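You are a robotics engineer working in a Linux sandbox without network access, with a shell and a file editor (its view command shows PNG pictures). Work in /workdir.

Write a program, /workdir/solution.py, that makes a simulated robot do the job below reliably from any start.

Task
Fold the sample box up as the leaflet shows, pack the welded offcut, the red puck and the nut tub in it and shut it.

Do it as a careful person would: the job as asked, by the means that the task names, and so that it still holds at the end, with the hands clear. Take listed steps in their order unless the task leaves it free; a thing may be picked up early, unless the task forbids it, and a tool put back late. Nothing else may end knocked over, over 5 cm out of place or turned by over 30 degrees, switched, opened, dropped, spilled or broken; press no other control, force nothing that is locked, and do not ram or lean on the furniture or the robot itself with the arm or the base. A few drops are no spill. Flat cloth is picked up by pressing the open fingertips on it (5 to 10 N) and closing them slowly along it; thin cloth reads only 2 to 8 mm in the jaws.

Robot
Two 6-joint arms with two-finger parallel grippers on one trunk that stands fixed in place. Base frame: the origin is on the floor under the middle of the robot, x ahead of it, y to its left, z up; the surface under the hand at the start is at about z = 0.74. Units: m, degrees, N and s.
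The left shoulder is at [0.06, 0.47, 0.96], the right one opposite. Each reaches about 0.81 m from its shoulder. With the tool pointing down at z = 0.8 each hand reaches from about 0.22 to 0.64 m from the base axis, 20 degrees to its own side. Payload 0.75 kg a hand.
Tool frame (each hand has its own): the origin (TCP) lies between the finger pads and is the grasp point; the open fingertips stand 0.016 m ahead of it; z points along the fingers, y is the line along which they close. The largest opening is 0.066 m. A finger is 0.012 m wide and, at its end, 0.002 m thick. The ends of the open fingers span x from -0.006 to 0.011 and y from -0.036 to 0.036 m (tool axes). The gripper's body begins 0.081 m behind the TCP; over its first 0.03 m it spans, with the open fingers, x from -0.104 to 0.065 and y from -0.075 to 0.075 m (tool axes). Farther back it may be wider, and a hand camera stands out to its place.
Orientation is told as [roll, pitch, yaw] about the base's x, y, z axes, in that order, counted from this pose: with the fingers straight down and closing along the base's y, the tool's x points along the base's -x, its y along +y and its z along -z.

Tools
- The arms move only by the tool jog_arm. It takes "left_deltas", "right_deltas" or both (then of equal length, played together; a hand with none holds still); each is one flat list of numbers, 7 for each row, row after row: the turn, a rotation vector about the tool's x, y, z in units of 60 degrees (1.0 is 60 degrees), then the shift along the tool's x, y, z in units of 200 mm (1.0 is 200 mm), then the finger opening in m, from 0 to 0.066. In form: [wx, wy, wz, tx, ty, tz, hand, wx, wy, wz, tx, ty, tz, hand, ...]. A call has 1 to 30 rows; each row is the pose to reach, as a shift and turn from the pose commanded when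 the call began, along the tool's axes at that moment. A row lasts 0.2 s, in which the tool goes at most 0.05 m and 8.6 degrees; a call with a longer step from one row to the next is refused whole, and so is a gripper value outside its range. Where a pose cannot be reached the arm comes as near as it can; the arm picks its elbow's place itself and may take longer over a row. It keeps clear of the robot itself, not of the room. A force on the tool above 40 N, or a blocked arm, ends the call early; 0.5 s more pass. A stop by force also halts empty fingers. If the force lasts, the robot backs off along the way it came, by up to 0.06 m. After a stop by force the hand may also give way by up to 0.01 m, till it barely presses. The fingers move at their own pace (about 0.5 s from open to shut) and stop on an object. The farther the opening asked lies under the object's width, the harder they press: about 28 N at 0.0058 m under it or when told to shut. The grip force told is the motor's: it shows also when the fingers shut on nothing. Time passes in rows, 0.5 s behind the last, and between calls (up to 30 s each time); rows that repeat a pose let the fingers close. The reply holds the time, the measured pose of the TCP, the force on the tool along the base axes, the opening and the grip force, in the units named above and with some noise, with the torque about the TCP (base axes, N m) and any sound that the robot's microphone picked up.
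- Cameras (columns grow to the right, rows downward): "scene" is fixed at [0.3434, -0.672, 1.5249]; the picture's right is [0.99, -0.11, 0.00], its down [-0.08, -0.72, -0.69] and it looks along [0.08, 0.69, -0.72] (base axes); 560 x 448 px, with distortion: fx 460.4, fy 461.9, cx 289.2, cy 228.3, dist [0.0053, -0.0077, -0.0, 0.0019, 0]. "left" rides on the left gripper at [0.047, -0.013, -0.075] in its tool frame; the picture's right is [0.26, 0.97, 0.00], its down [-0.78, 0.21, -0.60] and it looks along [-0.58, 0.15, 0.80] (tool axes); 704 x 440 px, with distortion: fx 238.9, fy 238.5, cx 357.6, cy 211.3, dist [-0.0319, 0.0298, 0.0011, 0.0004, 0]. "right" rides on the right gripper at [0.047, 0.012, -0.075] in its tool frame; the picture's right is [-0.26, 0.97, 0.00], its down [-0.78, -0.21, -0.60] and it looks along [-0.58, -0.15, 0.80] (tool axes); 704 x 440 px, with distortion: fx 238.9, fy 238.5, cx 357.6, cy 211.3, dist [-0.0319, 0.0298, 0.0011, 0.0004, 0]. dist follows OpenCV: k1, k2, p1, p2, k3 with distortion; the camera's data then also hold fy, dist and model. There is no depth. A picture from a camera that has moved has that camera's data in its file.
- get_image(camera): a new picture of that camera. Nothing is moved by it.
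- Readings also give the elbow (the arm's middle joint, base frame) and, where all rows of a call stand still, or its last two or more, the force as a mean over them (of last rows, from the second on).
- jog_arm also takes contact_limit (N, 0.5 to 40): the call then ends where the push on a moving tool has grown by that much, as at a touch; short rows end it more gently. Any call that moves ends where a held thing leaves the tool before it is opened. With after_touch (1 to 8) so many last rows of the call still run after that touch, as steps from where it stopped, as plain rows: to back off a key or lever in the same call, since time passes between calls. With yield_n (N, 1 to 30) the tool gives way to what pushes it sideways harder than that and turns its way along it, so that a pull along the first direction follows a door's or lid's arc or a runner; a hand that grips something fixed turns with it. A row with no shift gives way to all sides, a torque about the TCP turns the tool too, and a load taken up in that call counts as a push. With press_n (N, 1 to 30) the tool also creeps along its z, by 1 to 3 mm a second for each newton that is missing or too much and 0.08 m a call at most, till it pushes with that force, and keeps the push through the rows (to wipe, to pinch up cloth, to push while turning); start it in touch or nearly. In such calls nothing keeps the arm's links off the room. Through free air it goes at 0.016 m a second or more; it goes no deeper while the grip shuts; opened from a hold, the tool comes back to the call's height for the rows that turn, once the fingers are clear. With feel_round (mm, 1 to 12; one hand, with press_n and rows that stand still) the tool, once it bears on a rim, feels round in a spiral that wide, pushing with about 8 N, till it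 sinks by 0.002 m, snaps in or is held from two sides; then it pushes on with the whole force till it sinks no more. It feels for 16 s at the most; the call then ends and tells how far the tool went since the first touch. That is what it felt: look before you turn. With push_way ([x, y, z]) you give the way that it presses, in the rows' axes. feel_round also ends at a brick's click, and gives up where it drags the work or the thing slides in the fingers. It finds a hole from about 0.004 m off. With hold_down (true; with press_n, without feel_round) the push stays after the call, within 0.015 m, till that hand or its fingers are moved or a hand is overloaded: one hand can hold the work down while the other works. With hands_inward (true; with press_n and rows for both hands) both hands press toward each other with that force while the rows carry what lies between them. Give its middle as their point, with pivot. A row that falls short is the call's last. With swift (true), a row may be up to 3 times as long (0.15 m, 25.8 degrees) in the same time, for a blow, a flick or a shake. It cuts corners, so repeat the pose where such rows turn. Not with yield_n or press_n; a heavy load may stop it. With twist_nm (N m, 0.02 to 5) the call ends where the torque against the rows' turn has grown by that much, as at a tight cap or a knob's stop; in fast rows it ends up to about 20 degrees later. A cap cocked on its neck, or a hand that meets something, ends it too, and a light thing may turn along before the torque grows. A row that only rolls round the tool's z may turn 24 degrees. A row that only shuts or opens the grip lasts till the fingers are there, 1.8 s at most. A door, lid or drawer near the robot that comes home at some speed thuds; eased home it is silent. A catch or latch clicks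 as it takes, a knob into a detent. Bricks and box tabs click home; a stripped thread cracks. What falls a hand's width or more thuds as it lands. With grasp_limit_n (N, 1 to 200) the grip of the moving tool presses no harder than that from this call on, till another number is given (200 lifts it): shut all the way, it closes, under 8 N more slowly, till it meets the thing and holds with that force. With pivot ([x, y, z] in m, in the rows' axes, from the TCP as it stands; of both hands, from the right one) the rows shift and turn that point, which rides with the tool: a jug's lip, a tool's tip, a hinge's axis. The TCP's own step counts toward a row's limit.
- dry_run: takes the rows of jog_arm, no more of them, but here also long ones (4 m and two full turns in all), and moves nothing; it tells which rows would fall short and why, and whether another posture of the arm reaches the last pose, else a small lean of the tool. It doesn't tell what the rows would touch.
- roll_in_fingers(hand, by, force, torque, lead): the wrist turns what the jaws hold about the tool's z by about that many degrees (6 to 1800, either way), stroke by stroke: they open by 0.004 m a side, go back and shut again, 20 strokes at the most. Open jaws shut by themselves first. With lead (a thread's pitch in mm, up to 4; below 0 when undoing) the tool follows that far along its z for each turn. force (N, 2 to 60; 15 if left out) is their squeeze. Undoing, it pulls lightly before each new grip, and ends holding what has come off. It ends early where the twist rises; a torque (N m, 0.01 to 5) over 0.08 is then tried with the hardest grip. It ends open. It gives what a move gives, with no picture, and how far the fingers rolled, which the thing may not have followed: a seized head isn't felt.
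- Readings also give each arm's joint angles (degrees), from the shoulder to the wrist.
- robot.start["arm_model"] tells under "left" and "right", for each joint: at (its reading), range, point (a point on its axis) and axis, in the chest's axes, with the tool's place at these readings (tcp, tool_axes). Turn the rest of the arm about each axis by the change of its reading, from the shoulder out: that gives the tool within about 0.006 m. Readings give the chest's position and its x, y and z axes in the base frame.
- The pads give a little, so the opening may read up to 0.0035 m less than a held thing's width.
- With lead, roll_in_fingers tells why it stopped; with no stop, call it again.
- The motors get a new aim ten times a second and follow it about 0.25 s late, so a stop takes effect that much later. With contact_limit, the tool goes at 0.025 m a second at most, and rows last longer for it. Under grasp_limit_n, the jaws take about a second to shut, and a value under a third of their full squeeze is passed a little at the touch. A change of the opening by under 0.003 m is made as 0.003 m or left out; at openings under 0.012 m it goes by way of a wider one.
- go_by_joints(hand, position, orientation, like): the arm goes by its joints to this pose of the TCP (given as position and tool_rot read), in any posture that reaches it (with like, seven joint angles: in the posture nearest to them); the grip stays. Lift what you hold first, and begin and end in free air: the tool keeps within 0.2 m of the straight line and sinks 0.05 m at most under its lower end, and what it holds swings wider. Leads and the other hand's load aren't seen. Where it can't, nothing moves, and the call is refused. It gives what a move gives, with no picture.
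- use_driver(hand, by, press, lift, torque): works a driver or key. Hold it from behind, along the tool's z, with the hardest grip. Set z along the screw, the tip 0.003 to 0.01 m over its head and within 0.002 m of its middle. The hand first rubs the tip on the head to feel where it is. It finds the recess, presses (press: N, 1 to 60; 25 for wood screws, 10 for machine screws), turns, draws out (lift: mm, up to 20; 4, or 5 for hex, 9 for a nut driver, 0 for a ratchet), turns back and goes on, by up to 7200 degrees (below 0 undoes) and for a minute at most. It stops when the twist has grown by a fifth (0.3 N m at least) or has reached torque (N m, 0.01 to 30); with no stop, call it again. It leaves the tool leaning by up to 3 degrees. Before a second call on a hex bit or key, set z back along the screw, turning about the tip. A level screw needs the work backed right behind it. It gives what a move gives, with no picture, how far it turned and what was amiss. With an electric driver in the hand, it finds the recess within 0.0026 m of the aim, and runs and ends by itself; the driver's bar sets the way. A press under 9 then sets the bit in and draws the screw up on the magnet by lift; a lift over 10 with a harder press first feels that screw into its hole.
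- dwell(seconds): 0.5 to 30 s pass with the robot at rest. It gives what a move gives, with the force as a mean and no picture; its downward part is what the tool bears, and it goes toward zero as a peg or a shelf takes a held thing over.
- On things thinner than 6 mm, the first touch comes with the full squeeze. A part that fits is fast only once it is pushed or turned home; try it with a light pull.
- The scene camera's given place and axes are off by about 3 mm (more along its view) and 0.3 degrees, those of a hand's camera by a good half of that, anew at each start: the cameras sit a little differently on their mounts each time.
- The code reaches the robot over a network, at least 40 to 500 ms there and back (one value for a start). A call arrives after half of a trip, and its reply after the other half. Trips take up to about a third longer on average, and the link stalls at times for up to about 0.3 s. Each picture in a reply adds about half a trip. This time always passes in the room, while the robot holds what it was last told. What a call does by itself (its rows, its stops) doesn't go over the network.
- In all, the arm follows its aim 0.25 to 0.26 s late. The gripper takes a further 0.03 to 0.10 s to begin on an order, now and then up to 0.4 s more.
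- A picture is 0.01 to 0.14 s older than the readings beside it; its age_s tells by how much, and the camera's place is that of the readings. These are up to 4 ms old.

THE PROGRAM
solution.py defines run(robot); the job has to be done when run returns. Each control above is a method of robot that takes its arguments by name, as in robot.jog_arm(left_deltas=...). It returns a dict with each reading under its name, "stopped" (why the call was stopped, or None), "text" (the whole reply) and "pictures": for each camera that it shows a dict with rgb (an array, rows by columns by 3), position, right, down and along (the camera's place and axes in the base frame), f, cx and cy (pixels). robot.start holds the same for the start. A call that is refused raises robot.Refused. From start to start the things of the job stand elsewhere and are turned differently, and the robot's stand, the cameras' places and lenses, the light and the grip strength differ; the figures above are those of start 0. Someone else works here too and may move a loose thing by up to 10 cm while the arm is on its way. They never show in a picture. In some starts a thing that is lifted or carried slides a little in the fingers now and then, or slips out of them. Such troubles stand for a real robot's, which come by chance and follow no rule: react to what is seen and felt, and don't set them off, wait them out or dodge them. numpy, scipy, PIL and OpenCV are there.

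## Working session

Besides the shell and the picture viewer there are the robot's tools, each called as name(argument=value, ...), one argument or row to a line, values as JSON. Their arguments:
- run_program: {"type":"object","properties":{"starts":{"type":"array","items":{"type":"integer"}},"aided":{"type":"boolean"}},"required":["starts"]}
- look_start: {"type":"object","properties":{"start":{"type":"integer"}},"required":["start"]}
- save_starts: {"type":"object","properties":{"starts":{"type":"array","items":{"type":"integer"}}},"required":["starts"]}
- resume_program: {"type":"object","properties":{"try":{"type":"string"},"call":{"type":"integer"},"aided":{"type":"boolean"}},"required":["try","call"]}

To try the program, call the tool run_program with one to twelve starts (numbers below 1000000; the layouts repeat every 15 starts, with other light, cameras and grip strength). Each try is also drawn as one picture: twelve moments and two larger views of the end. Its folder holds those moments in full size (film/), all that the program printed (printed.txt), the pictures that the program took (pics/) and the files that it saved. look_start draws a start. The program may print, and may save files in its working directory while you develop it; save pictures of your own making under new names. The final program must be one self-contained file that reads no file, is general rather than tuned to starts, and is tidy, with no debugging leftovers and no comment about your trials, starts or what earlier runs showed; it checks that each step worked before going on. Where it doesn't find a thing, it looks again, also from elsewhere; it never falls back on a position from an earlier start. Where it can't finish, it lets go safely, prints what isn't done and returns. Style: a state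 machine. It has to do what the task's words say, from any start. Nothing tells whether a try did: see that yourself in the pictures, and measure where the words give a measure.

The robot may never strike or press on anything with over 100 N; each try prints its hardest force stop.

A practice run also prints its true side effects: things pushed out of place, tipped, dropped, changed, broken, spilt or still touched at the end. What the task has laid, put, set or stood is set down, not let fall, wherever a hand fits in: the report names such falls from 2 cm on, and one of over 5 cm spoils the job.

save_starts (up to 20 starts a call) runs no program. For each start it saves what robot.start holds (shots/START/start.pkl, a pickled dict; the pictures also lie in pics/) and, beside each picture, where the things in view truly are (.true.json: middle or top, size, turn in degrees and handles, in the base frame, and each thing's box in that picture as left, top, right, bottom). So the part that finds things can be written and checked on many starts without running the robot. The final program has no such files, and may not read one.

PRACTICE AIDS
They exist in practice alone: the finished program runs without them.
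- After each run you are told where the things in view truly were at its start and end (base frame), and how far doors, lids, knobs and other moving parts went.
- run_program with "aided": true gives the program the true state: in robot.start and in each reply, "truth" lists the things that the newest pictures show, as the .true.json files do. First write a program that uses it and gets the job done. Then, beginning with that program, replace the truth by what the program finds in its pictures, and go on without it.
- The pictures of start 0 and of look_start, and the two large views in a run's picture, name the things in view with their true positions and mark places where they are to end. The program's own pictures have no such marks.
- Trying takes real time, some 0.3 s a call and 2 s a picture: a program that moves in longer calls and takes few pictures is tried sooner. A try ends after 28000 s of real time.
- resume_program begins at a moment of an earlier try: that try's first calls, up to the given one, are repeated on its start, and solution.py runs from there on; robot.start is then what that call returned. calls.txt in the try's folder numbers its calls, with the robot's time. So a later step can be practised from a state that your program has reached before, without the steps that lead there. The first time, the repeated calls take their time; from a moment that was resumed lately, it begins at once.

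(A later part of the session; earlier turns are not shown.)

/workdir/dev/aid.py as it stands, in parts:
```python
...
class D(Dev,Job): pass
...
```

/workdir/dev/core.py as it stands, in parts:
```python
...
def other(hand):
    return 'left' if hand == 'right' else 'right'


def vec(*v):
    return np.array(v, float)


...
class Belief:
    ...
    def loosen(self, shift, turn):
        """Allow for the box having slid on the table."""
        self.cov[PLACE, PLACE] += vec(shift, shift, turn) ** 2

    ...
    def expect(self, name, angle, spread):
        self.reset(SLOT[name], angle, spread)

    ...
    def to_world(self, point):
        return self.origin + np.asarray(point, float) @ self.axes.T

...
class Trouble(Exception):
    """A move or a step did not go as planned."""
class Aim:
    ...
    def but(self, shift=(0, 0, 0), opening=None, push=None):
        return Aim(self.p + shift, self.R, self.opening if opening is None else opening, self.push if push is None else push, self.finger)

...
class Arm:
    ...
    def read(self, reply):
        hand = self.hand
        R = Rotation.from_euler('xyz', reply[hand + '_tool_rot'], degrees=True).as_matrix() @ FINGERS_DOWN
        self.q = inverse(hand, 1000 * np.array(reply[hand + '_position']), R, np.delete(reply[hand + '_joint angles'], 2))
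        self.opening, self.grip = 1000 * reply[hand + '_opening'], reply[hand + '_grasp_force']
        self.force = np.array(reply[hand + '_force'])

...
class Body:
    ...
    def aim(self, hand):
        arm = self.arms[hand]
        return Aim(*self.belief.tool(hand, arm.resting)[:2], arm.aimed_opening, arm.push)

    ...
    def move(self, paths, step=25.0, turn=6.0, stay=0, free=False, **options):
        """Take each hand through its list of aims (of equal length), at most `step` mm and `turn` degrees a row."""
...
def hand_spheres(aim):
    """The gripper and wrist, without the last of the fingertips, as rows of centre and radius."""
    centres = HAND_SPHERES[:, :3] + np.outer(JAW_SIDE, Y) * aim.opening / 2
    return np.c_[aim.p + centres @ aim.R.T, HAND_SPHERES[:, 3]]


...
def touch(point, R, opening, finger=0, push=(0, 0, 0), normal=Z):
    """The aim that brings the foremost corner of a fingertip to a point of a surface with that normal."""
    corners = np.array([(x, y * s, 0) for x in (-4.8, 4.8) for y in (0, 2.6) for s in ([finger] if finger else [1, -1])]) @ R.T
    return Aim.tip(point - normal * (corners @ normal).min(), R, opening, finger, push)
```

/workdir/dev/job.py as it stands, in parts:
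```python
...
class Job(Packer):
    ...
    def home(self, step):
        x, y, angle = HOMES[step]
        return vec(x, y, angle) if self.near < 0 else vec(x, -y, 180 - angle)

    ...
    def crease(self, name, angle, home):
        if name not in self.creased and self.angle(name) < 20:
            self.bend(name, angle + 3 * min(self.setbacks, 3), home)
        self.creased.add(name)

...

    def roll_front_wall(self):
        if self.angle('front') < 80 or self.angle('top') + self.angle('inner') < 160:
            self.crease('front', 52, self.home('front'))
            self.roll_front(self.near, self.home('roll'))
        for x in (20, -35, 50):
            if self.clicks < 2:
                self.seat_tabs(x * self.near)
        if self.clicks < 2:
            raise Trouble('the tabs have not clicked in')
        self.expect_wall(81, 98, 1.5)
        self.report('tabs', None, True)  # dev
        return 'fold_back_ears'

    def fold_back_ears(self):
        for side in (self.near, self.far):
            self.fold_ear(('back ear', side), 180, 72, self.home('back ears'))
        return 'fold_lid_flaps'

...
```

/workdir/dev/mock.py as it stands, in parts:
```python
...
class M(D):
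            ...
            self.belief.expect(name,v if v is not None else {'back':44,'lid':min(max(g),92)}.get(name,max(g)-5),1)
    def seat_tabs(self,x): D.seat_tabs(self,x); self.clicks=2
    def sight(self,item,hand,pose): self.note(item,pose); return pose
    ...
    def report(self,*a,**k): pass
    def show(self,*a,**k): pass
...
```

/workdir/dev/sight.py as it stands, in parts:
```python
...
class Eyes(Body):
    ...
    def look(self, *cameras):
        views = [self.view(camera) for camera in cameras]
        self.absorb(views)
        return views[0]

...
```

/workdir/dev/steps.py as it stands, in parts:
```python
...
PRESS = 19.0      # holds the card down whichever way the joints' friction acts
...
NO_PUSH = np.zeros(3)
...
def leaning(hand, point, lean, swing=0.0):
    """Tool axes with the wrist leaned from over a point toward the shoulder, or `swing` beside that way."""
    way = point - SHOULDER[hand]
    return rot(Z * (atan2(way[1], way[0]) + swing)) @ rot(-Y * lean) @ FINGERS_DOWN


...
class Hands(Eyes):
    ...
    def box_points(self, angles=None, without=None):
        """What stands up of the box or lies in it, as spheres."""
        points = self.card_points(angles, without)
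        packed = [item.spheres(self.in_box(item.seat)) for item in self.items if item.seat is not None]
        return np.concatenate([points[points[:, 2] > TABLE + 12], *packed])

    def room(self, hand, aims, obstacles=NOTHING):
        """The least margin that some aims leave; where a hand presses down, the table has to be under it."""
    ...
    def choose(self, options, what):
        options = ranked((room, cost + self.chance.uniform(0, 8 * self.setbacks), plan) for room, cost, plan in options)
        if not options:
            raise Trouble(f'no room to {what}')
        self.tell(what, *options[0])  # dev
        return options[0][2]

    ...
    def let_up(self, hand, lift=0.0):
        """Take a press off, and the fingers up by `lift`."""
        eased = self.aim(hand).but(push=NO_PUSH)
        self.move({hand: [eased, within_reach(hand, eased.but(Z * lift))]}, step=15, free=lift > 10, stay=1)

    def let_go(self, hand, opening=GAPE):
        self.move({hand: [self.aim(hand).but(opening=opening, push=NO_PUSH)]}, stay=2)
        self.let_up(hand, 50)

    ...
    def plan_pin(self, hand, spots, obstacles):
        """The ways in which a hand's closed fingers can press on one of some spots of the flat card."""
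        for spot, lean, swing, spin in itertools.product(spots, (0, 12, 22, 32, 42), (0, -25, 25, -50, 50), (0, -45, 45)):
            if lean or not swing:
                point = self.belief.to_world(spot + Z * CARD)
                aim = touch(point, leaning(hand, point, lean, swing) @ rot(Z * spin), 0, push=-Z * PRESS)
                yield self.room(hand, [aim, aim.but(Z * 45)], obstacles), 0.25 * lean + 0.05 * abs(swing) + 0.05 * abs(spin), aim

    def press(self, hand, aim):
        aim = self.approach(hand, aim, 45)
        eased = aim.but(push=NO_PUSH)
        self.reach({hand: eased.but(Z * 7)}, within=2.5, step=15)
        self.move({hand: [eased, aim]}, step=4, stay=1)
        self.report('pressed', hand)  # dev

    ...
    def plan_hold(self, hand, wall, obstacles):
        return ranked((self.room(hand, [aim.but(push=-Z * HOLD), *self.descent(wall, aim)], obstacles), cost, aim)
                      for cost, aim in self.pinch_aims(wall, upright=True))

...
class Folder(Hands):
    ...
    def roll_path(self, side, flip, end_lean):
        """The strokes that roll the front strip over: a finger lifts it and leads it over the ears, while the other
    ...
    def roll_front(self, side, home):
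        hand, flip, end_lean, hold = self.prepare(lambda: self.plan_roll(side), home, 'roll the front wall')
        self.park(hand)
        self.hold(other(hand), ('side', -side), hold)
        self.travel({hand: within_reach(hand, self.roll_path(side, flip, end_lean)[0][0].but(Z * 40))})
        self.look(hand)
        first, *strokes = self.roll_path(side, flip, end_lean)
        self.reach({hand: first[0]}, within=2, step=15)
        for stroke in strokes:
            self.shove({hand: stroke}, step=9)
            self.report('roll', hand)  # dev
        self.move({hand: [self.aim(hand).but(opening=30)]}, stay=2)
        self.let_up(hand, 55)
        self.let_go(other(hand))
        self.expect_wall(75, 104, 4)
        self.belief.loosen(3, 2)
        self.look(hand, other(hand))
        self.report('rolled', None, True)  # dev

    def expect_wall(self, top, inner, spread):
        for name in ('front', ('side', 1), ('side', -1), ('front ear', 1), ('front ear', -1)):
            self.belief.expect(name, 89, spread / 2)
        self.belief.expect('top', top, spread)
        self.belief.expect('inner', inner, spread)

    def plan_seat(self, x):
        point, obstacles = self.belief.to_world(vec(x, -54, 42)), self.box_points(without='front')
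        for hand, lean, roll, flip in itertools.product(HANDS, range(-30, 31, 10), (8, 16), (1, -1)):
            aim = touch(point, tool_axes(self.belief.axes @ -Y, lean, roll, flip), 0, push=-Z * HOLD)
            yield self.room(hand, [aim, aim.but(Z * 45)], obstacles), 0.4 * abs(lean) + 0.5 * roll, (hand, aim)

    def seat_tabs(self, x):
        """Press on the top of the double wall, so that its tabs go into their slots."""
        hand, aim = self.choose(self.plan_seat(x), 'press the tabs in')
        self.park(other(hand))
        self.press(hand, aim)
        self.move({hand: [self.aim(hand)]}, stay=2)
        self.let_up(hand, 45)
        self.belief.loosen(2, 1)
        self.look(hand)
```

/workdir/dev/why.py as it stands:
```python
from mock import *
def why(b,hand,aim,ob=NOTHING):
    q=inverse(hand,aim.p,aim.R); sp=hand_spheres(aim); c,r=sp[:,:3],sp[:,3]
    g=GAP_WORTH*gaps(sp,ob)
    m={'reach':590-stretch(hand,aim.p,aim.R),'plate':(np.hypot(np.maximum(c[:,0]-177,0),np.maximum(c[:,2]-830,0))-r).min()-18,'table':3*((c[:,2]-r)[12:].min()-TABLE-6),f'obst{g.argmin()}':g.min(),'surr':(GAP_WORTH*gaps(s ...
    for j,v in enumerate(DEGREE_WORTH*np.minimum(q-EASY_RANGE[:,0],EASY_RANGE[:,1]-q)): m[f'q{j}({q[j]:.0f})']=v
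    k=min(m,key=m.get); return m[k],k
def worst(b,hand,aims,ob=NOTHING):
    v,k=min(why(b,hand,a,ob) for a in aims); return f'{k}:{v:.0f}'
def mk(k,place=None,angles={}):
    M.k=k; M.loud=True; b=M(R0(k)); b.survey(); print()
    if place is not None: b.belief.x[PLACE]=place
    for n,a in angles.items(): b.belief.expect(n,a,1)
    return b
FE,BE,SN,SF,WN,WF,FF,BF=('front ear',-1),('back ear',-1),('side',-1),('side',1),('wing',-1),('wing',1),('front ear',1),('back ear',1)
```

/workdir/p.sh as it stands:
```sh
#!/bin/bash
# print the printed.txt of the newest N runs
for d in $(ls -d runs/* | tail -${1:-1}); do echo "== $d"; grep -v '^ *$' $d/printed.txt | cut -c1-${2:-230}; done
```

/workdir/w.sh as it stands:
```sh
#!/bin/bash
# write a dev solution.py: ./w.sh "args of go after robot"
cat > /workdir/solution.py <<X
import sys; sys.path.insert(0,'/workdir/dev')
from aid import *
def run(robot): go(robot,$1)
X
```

```bash
cd /workdir/dev; sed -i 's/self.room(hand, \[aim.but(push=-Z \* HOLD), \*self.descent(wall, aim)\], obstacles)/self.room(hand, [way.but(push=-Z * HOLD) for way in self.descent(wall, aim)], obstacles)/' steps.py; cat > q1.py <<'X'
from why import *
b=mk(13,(415,12,8),{FE:90,FF:90,SN:89,SF:89,'front':90,'top':72,'inner':108,WN:9,WF:9})
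B=b.belief; ob=b.box_points(without='front')
for el in (0,-10,-20,-30):
  for flip in (1,-1):
    P=b.roll_path(-1,flip,el); last=P[-1][0].but(opening=12); r=b.room('right',sum(P,[]))
    if r<=0: continue
    out=[]
    for x in (35,50,65):
        pt=B.to_world(vec(x,-53,42))
        for lean,swing,spin in itertools.product((0,12,22,32,42),(0,-25,25,-50,50),(0,-45,45,90,-90)):
            a=touch(pt,leaning('left',pt,lean,swing)@rot(Z*spin),0)
            w=min(why(b,'left',m,np.r_[ob,hand_spheres(last)]) for m in (a,a.but(Z*20)))
            out.append((round(w[0]),w[1],x,lean,swing,spin,I(a.R[:,2]@B.axes*10)))
    print(el,flip,round(r),I(last.R[:,2]@B.axes*10),I(last.R[:,0]@B.axes*10))
    for l in (12,22,32,42): print('    ',max(o for o in out if o[3]==l))
X
python3 q1.py
```

```text
13 edge [285, 285] leaf 685 
0 1 24 [0 0 -10] [10 0 0]
     (-21, 'reach', 50, 12, 0, -45, '[1 -2 -10]')
     (1, 'reach', 65, 22, -25, -90, '[0 -4 -9]')
     (16, 'q1(55)', 65, 32, -25, 0, '[1 -5 -8]')
     (21, 'q1(52)', 65, 42, -25, -45, '[1 -7 -7]')
-10 1 30 [2 0 -10] [10 0 2]
     (-16, 'reach', 35, 12, -25, 45, '[0 -2 -10]')
     (8, 'obst14', 65, 22, 0, 45, '[2 -3 -9]')
     (19, 'q1(54)', 50, 32, -25, -45, '[1 -5 -8]')
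     (23, 'q1(51)', 50, 42, -25, -45, '[1 -7 -7]')
-20 1 34 [3 0 -9] [9 0 3]
     (-13, 'reach', 35, 12, 25, -90, '[2 -1 -10]')
     (13, 'q1(57)', 35, 22, -25, 45, '[0 -4 -9]')
     (21, 'q1(52)', 65, 32, 0, 45, '[3 -4 -8]')
     (26, 'q1(49)', 35, 42, -25, 45, '[1 -7 -7]')
-30 1 22 [5 0 -9] [9 0 5]
     (-10, 'reach', 35, 12, 0, -90, '[1 -2 -10]')
     (14, 'obst14', 35, 22, 0, 45, '[2 -3 -9]')
     (25, 'q1(49)', 35, 32, 0, 45, '[3 -5 -8]')
     (26, 'q1(49)', 35, 42, -25, 45, '[1 -7 -7]')
```

```bash
cd /workdir/dev; python3 - <<'X'
s=open('steps.py').read()
a=s.index("        self.move({hand: [self.aim(hand).but(opening=30)]}, stay=2)\n        self.let_up(hand, 55)")
s=s[:a]+'''        self.expect_wall(75, 104, 4)
        self.belief.loosen(3, 2)
        self.let_go(other(hand))
        self.seat_tabs(other(hand), -side)
        self.let_go(hand, 30)
        self.belief.loosen(3, 2)
        self.look(hand, other(hand))
        self.report('rolled', None, True)  # dev

    def expect_wall(self, top, inner, spread):
        for name in ('front', ('side', 1), ('side', -1), ('front ear', 1), ('front ear', -1)):
            self.belief.expect(name, 89, spread / 2)
        self.belief.expect('top', top, spread)
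        self.belief.expect('inner', inner, spread)

    def seat_tabs(self, hand, side):
        """Press on the top of the double wall while the other hand keeps it together, until its tabs click into their slots."""
        obstacles = np.r_[self.box_points(without='front'), hand_spheres(self.aim(other(hand)))]
        self.press(hand, self.choose(self.plan_pin(hand, [vec(x * side, -54, 38) for x in (35, 50, 65)], obstacles), 'press the tabs in'))
        for grip, force in ((5, PRESS), (2, PRESS), (2, PRESS + 7)):
            self.show('front', 'top', 'inner')  # dev
            if self.clicks < 2:
                self.move({other(hand): [self.aim(other(hand))], hand: [self.aim(hand).but(push=-Z * force)]}, stay=3, grasp_limit_n=grip)
        self.let_up(hand, 45)
        if self.clicks < 2:
            raise Trouble('the tabs have not clicked in')
        self.expect_wall(81, 98, 1.5)
'''
s=s.replace("        self.move({hand: [self.aim(hand).but(opening=opening, push=NO_PUSH)]}, stay=2)\n        self.let_up(hand, 50)","        self.move({hand: [self.aim(hand).but(opening=opening, push=NO_PUSH)]}, stay=2, grasp_limit_n=200)\n        self.let_up(hand, 50)")
open('steps.py','w').write(s)
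s=open('job.py').read()
a=s.index("    def roll_front_wall(self):"); b=s.index("    def fold_back_ears")
s=s[:a]+'''    def roll_front_wall(self):
        if self.clicks < 2:
            self.crease('front', 52, self.home('front'))
            self.roll_front(self.near, self.home('roll'))
        return 'fold_back_ears'

'''+s[b:]
open('job.py','w').write(s)
s=open('mock.py').read()
s=s.replace("def seat_tabs(self,x): D.seat_tabs(self,x); self.clicks=2","def seat_tabs(self,*a): self.clicks=2; D.seat_tabs(self,*a)")
open('mock.py','w').write(s)
X
grep -n "grasp_limit" core.py steps.py lid.py | cut -c1-60; python3 mock.py 13 4| cut -c1-900;  cd ..; ./w.sh "'roll_front_wall','068_start13/state_318.pkl',most=0"
```

```text
steps.py:141:        self.move(paths, step=32, turn=7, stay=
steps.py:161:        self.move({hand: [self.aim(hand).but(op
steps.py:167:                  stay=2, grasp_limit_n=200)
steps.py:411:            self.move({hand: [fold.aim(belief, 
steps.py:412:            self.move({hand: path}, turn=4, ste
steps.py:416:            self.move({hand: [freed, freed.but(
steps.py:604:                self.move({other(hand): [self.a
lid.py:192:        self.move({hand: [grasp(item, pose, 90, l
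lid.py:238:        self.move({hand: [self.aim(hand).but(open
13 edge [285, 285] leaf 685  @[418 -5 -11] move_redpuck 50; foldanear 9; fold_frontear 9; @[405 -45 28] bend_side 14; bend_wing 17; fold_side 24; carry 9; @[416 -29 -13] bend_side 24; bend_wing 24; fold_side 25; turn_frontear 30; fold_side 25; turn_frontear 21; @[400 0 12] turn_frontear 24; @[410 -20 -15] bend_front 27; @[415 12 8] roll_frontwall 23; press_tabsin 23; @[410 25 0] turn_backear 13; @[410 0 0] turn_backear 14; fold_wing 25; @[405 -40 25] fold_wing 34; bend_flap 30; fold_flap 13; @[410 -25 -8] bend_back 25; @[410 -20 -22] raise_backwall 28; pack_box 14; pack_weldedoffcut 14; pack_redpuck 19; pack_nuttub 26; shut_lid 28;The box is folded, packed and shut.
   t=1224 n=454 cpu=21
4 edge [330, 330] leaf 690  @[493 40 152] foldanear 24; fold_frontear 24; @[405 45 152] bend_side 14; bend_wing 17; fold_side 24; carry 9; @[431 29 193] bend_side 21; bend_wing 21; fold_side 22; turn_frontear 18; fold_side 22; turn_frontear 25; @[400 0 168] turn_frontear 24; @[410 20 195] bend_front 27; @[415 -12 172] roll_frontwall 23; press_tabsin 23; @[410 -25 180] turn_backear 13; @[410 0 180] turn_backear 14; fold_wing 25; @[405 40 155] fold_wing 34; bend_flap 26; fold_flap 11; @[410 25 188] bend_back 25; @[410 20 202] raise_backwall 28; pack_box 14; pack_weldedoffcut 20; pack_redpuck 27; pack_nuttub 14; shut_lid 28;The box is folded, packed and shut.
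   t=1193 n=442 cpu=20
```

resume_program(
  try="068_start13",
  call=318,
  aided=true,
)

```text
start 13: the program ran to its end; ended at 732 s after 82 calls; force stops 0; side effects: none; picture: runs/069_start13/film.png
truly, at the start (base frame, m): sample box middle [0.418, -0.005, 0.741], turned -11.0 degrees; welded offcut middle [0.452, -0.307, 0.751], turned 140.0 degrees; sample box inside top [0.418, -0.003, 0.743], turned -11.0 degrees; red puck middle [0.405, -0.23, 0.75], turned -86.0 degrees; nut tub middle [0.454, 0.294, 0.753], turned -41.0 degrees; sample box left back ear middle [0.333, 0.091, 0.741], turned to 0.0 degrees (shut 90.0, open 0.0); sample box left lid wing middle [0.357, 0.163, 0.741], turned to 0.0 degrees (shut 90.0, open 0.0); sample box left side middle [0.317, 0.015, 0.741], turned to 0.0 degrees (shut 90.0, open 0.0); sample box back wall middle [0.433, 0.071, 0.741], turned to -0.0 degrees (shut 90.0, open 0.0); sample box inner wall middle [0.394, -0.124, 0.741], turned to 0.0 degrees (shut 90.0, open 0.0); sample box lid middle [0.447, 0.142, 0.741], turned to -0.0 degrees (shut 90.0, open 0.0); sample box wall top middle [0.398, -0.103, 0.741], turned to -0.0 degrees (shut 90.0, open 0.0); sample box front wall middle [0.402, -0.081, 0.741], turned to -0.0 degrees (shut 90.0, open 0.0); sample box lid flap middle [0.461, 0.209, 0.741], turned to 0.0 degrees (shut 90.0, open 0.0); sample box left front ear middle [0.302, -0.062, 0.741], turned to 0.0 degrees (shut 90.0, open 0.0); sample box right front ear middle [0.503, -0.102, 0.741], turned to -0.0 degrees (shut 90.0, open 0.0)
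truly, at the end (base frame, m): sample box middle [0.426, 0.009, 0.742], turned 8.0 degrees; welded offcut middle [0.452, -0.307, 0.751], turned 140.0 degrees; sample box inside top [0.425, 0.01, 0.743], turned 8.0 degrees; red puck middle [0.377, -0.261, 0.75], turned -56.0 degrees; nut tub middle [0.454, 0.294, 0.753], turned -41.0 degrees; sample box lid flap middle [0.396, 0.225, 0.742], turned to 0.0 degrees (shut 90.0, open 0.0); sample box left lid wing middle [0.313, 0.147, 0.744], turned to 9.3 degrees (shut 90.0, open 0.0); sample box lid middle [0.405, 0.158, 0.742], turned to -0.0 degrees (shut 90.0, open 0.0); sample box right lid wing middle [0.497, 0.172, 0.743], turned to 8.0 degrees (shut 90.0, open 0.0); sample box left back ear middle [0.331, 0.073, 0.76], turned to -0.1 degrees (shut 90.0, open 0.0); sample box back wall middle [0.415, 0.086, 0.742], turned to 0.0 degrees (shut 90.0, open 0.0); sample box wall top middle [0.433, -0.047, 0.78], turned to 73.7 degrees (shut 90.0, open 0.0); sample box right back ear middle [0.499, 0.096, 0.76], turned to -1.0 degrees (shut 90.0, open 0.0); sample box front wall middle [0.434, -0.05, 0.76], turned to 89.5 degrees (shut 90.0, open 0.0); sample box inner wall middle [0.433, -0.043, 0.762], turned to 104.8 degrees (shut 90.0, open 0.0); sample box left side middle [0.342, -0.003, 0.76], turned to 87.7 degrees (shut 90.0, open 0.0)
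truly, parts that move: sample box left back ear turns from 90 (shut) to 0 (open) degrees: 0 at the start, -15.5 to 0.8 on the way, -0.1 at the end; sample box left lid wing turns from 90 (shut) to 0 (open) degrees: 0 at the start, 0 to 48.6 on the way, 9.3 at the end; sample box left side turns from 90 (shut) to 0 (open) degrees: 0 at the start, -0.4 to 141.8 on the way, 87.7 at the end; sample box back wall turns from 90 (shut) to 0 (open) degrees: -0 at the start, -4.9 to 13.3 on the way, 0 at the end; sample box inner wall turns from 90 (shut) to 0 (open) degrees: 0 at the start, -0.9 to 110.2 on the way, 104.8 at the end; sample box lid turns from 90 (shut) to 0 (open) degrees: -0 at the start, -0.2 to 5.4 on the way, -0 at the end; sample box wall top turns from 90 (shut) to 0 (open) degrees: -0 at the start, -0.9 to 98.4 on the way, 73.7 at the end; sample box front wall turns from 90 (shut) to 0 (open) degrees: -0 at the start, -0 to 92 on the way, 89.5 at the end
```

```bash
cd /workdir; ./p.sh 1 170 | grep -v 'roll:\|marks'
```

```text
== runs/069_start13
== roll_front_wall n=318 t=582 cpu=1
  > move the box room 29: r side -1 [-84 -35 6][0 0 -10]
[323] pinched: S-=90 box[395 4 742 12] |r e[0 0 0] o2
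[327] carried: S-=73 box[412 -18 742 -15] |r e[1 1 4] o58
  > bend the front room 27: l side -1 [-84 35 10][0 -8 -6]  1.0 [0 -66 6][-2 5 -8]
[332] pinched: S-=90 |l e[-1 -2 1] o2
[336] pressed: |r e[1 0 -1] o0
[337] swung: front=51 FE-=87 box[406 -40 787 -14] |l e[0 0 -1] o2 |r e[1 0 -1] o0
[343] bent: front=9 S-=73 FE-=78 box[412 -19 742 -14]
  > move the box room 28: l side -1 [-84 35 6][0 0 -10]
[349] pinched: S-=89 |l e[-1 -1 1] o2
[353] carried: S-=73 box[416 12 742 8] |l e[1 -2 5] o58
  > roll the front wall room 22: r 1 -10 [84 35 8][0 -5 -9]
[357] pinched: S+=90 |l e[4 -1 3] o2
  > press the tabs in room 22: [50 -54 44][1 -7 -7]
[391] pressed: box[424 12 742 9] |l e[-11 12 -27] o0
       front=89.9 top=71.3 inner=108.9 [39 -41 17] [-40 -58 10]
       front=89.8 top=72.0 inner=108.2 [38 -41 16] [-40 -60 10]
       front=89.8 top=72.5 inner=107.7 [38 -41 15] [-41 -60 10]
roll_front_wall: the tabs have not clicked in
== give_up n=395 t=718 cpu=5
Not done: roll front wall, and what follows it.
```

```bash
cd /workdir; cat > solution.py <<'X'
def run(robot):
    def show(tag):
        T={}
        for c in ('right','scene'): T.update({t['name']:t for t in robot.get_image(camera=c)['truth']})
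        print(tag,[T.get('sample box '+n,{}).get('now') for n in ('front wall','wall top','inner wall','left side','right side')],T['sample box']['centre'])
    show('start')
    robot.jog_arm(right_deltas=[0,0,0,0,0,0,0.030]*3); show('open 30')
    robot.jog_arm(right_deltas=sum(([0,0,0,0,0,-z/200,0.030] for z in (14,28,41,55,55)),[])); show('up')
    robot.jog_arm(left_deltas=[0,0,0,0,0,0,0.058]*3); show('A open')
    robot.jog_arm(left_deltas=sum(([0,0,0,0,0,-z/200,0.058] for z in (14,28,41,55,55)),[])); show('A up')
    print(' '*3000)
X
```

```text
(no output)
```

resume_program(
  try="068_start13",
  call=382,
  aided=true,
)

```text
start 13: the program ran to its end; ended at 704 s after 14 calls; force stops 0; side effects: none; picture: runs/070_start13/film.png
truly, at the start (base frame, m): sample box middle [0.418, -0.005, 0.741], turned -11.0 degrees; welded offcut middle [0.452, -0.307, 0.751], turned 140.0 degrees; sample box inside top [0.418, -0.003, 0.743], turned -11.0 degrees; red puck middle [0.405, -0.23, 0.75], turned -86.0 degrees; nut tub middle [0.454, 0.294, 0.753], turned -41.0 degrees; sample box left back ear middle [0.333, 0.091, 0.741], turned to 0.0 degrees (shut 90.0, open 0.0); sample box left lid wing middle [0.357, 0.163, 0.741], turned to 0.0 degrees (shut 90.0, open 0.0); sample box left side middle [0.317, 0.015, 0.741], turned to 0.0 degrees (shut 90.0, open 0.0); sample box back wall middle [0.433, 0.071, 0.741], turned to -0.0 degrees (shut 90.0, open 0.0); sample box inner wall middle [0.394, -0.124, 0.741], turned to 0.0 degrees (shut 90.0, open 0.0); sample box lid middle [0.447, 0.142, 0.741], turned to -0.0 degrees (shut 90.0, open 0.0); sample box wall top middle [0.398, -0.103, 0.741], turned to -0.0 degrees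 (shut 90.0, open 0.0); sample box front wall middle [0.402, -0.081, 0.741], turned to -0.0 degrees (shut 90.0, open 0.0); sample box lid flap middle [0.461, 0.209, 0.741], turned to 0.0 degrees (shut 90.0, open 0.0); sample box left front ear middle [0.302, -0.062, 0.741], turned to 0.0 degrees (shut 90.0, open 0.0); sample box right front ear middle [0.503, -0.102, 0.741], turned to -0.0 degrees (shut 90.0, open 0.0)
truly, at the end (base frame, m): sample box middle [0.408, 0.017, 0.742], turned 11.0 degrees; welded offcut middle [0.452, -0.307, 0.751], turned 140.0 degrees; sample box inside top [0.408, 0.019, 0.743], turned 11.0 degrees; red puck middle [0.377, -0.261, 0.75], turned -56.0 degrees; nut tub middle [0.454, 0.294, 0.753], turned -41.0 degrees; sample box right back ear middle [0.483, 0.109, 0.759], turned to -1.0 degrees (shut 90.0, open 0.0); sample box left front ear middle [0.353, -0.055, 0.765], turned to 77.9 degrees (shut 90.0, open 0.0); sample box inner wall middle [0.42, -0.045, 0.784], turned to 56.7 degrees (shut 90.0, open 0.0); sample box wall top middle [0.423, -0.063, 0.774], turned to 49.8 degrees (shut 90.0, open 0.0); sample box right side middle [0.497, 0.034, 0.759], turned to 70.7 degrees (shut 90.0, open 0.0); sample box front wall middle [0.421, -0.052, 0.756], turned to 51.9 degrees (shut 90.0, open 0.0); sample box right lid wing middle [0.471, 0.184, 0.743], turned to 8.0 degrees (shut 90.0, open 0.0); sample box left side middle [0.32, 0.001, 0.759], turned to 73.4 degrees (shut 90.0, open 0.0); sample box back wall middle [0.394, 0.094, 0.742], turned to 0.0 degrees (shut 90.0, open 0.0); sample box lid middle [0.381, 0.165, 0.742], turned to -0.0 degrees (shut 90.0, open 0.0); sample box right front ear middle [0.487, -0.028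, 0.766], turned to 82.4 degrees (shut 90.0, open 0.0)
truly, parts that move: sample box left back ear turns from 90 (shut) to 0 (open) degrees: 0 at the start, -0.1 to 0 on the way, -0.1 at the end; sample box left lid wing turns from 90 (shut) to 0 (open) degrees: 0 at the start, 0 to 9.3 on the way, 9.3 at the end; sample box left side turns from 90 (shut) to 0 (open) degrees: 0 at the start, 0 to 89.9 on the way, 73.4 at the end; sample box back wall turns from 90 (shut) to 0 (open) degrees: -0 at the start, -0.1 to 0.4 on the way, 0 at the end; sample box inner wall turns from 90 (shut) to 0 (open) degrees: 0 at the start, -0.7 to 110.3 on the way, 56.7 at the end; sample box lid turns from 90 (shut) to 0 (open) degrees: -0 at the start, -0.1 to -0 on the way, -0 at the end; sample box wall top turns from 90 (shut) to 0 (open) degrees: -0 at the start, -0.8 to 95.8 on the way, 49.8 at the end; sample box front wall turns from 90 (shut) to 0 (open) degrees: -0 at the start, -0 to 92 on the way, 51.9 at the end
```

```bash
cd /workdir; ./p.sh 1 170; grep 'roll:' runs/069_start13/printed.txt | cut -c1-100
```

```text
== runs/070_start13
start [90.0, 69.8, 110.3, 87.5, 89.7] [0.42, 0.014, 0.741]
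open 30 [88.3, 71.8, 94.9, 87.3, 89.6] [0.42, 0.014, 0.742]
up [52.3, 49.8, 56.8, 73.7, 89.2] [0.421, 0.013, 0.741]
A open [52.0, 49.8, 56.8, 73.5, 70.8] [0.414, 0.014, 0.741]
A up [51.9, 49.8, 56.7, 73.4, 70.7] [0.408, 0.017, 0.742]
[364] roll: front=17 box[420 17 741 8] |r e[4 -13 -3] o0
[365] roll: front=43 top=10 inner=9 FE+=86 box[422 23 741 7] |r e[7 4 8] o0
[366] roll: front=82 inner=6 FE+=89 FE-=86 |r e[-8 5 -3] o0
[367] roll: front=88 top=6 |r e[-1 3 1] o30
[368] roll: FE-=92 |r e[2 -2 0] o66
[369] roll: front=92 top=15 inner=11 FE+=102 |r e[3 -4 0] o66
[370] roll: top=35 FE+=112 FE-=100 |r e[3 0 2] o66
[371] roll: inner=26 FE+=115 |r e[4 -1 4] o66
[372] roll: top=46 inner=30 FE+=110 S-=81 |r e[-3 2 -2] o48
[373] roll: top=61 |r e[-4 4 1] o46
[374] roll: inner=34 FE+=114 |r e[-3 4 6] o42
[375] roll: FE+=90 |r e[2 8 5] o66
[376] roll: front=86 top=67 FE-=93 |r e[-1 5 6] o66
[377] roll: front=89 FE-=97 |r e[-2 5 5] o66
[378] roll: front=83 top=72 S-=84 FE-=90 |r e[-2 4 5] o66
[379] roll: top=88 S-=89 |r e[-1 -2 -4] o41
[380] roll: top=92 |r e[0 1 1] o34
[381] roll: front=88 top=98 inner=37 |r e[1 3 2] o30
[382] roll: inner=44 |r e[2 3 4] o28
[383] roll: inner=57 |r e[3 1 2] o28
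[384] roll: |r e[4 4 3] o25
[385] roll: top=70 inner=110 box[423 18 742 9] |r e[4 1 4] o8
```

```bash
cd /workdir; wc -l dev/*.py
```

```text
   101 dev/aid.py
    23 dev/ba.py
    55 dev/ba2.py
    95 dev/bot.py
    16 dev/build.py
    26 dev/cam.py
   820 dev/core.py
    16 dev/dry.py
    52 dev/fing.py
    18 dev/fing2.py
    40 dev/flat.py
    11 dev/head.py
   255 dev/job.py
    26 dev/kin.py
    13 dev/lg.py
    12 dev/lg2.py
    71 dev/lib.py
   239 dev/lid.py
    27 dev/m1.py
    34 dev/m2.py
     8 dev/m3.py
    11 dev/m4.py
    10 dev/m5.py
    12 dev/m6.py
    53 dev/mock.py
    10 dev/mont.py
    16 dev/q1.py
    10 dev/q2.py
    17 dev/q3.py
    25 dev/q4.py
    17 dev/q5.py
    31 dev/roll.py
   259 dev/sight.py
   608 dev/steps.py
   236 dev/steps_old.py
   485 dev/steps_v2.py
     9 dev/t1.py
    11 dev/t2.py
    22 dev/t3.py
    16 dev/t4.py
    13 dev/tq.py
    29 dev/ts.py
    15 dev/why.py
  3873 total
```

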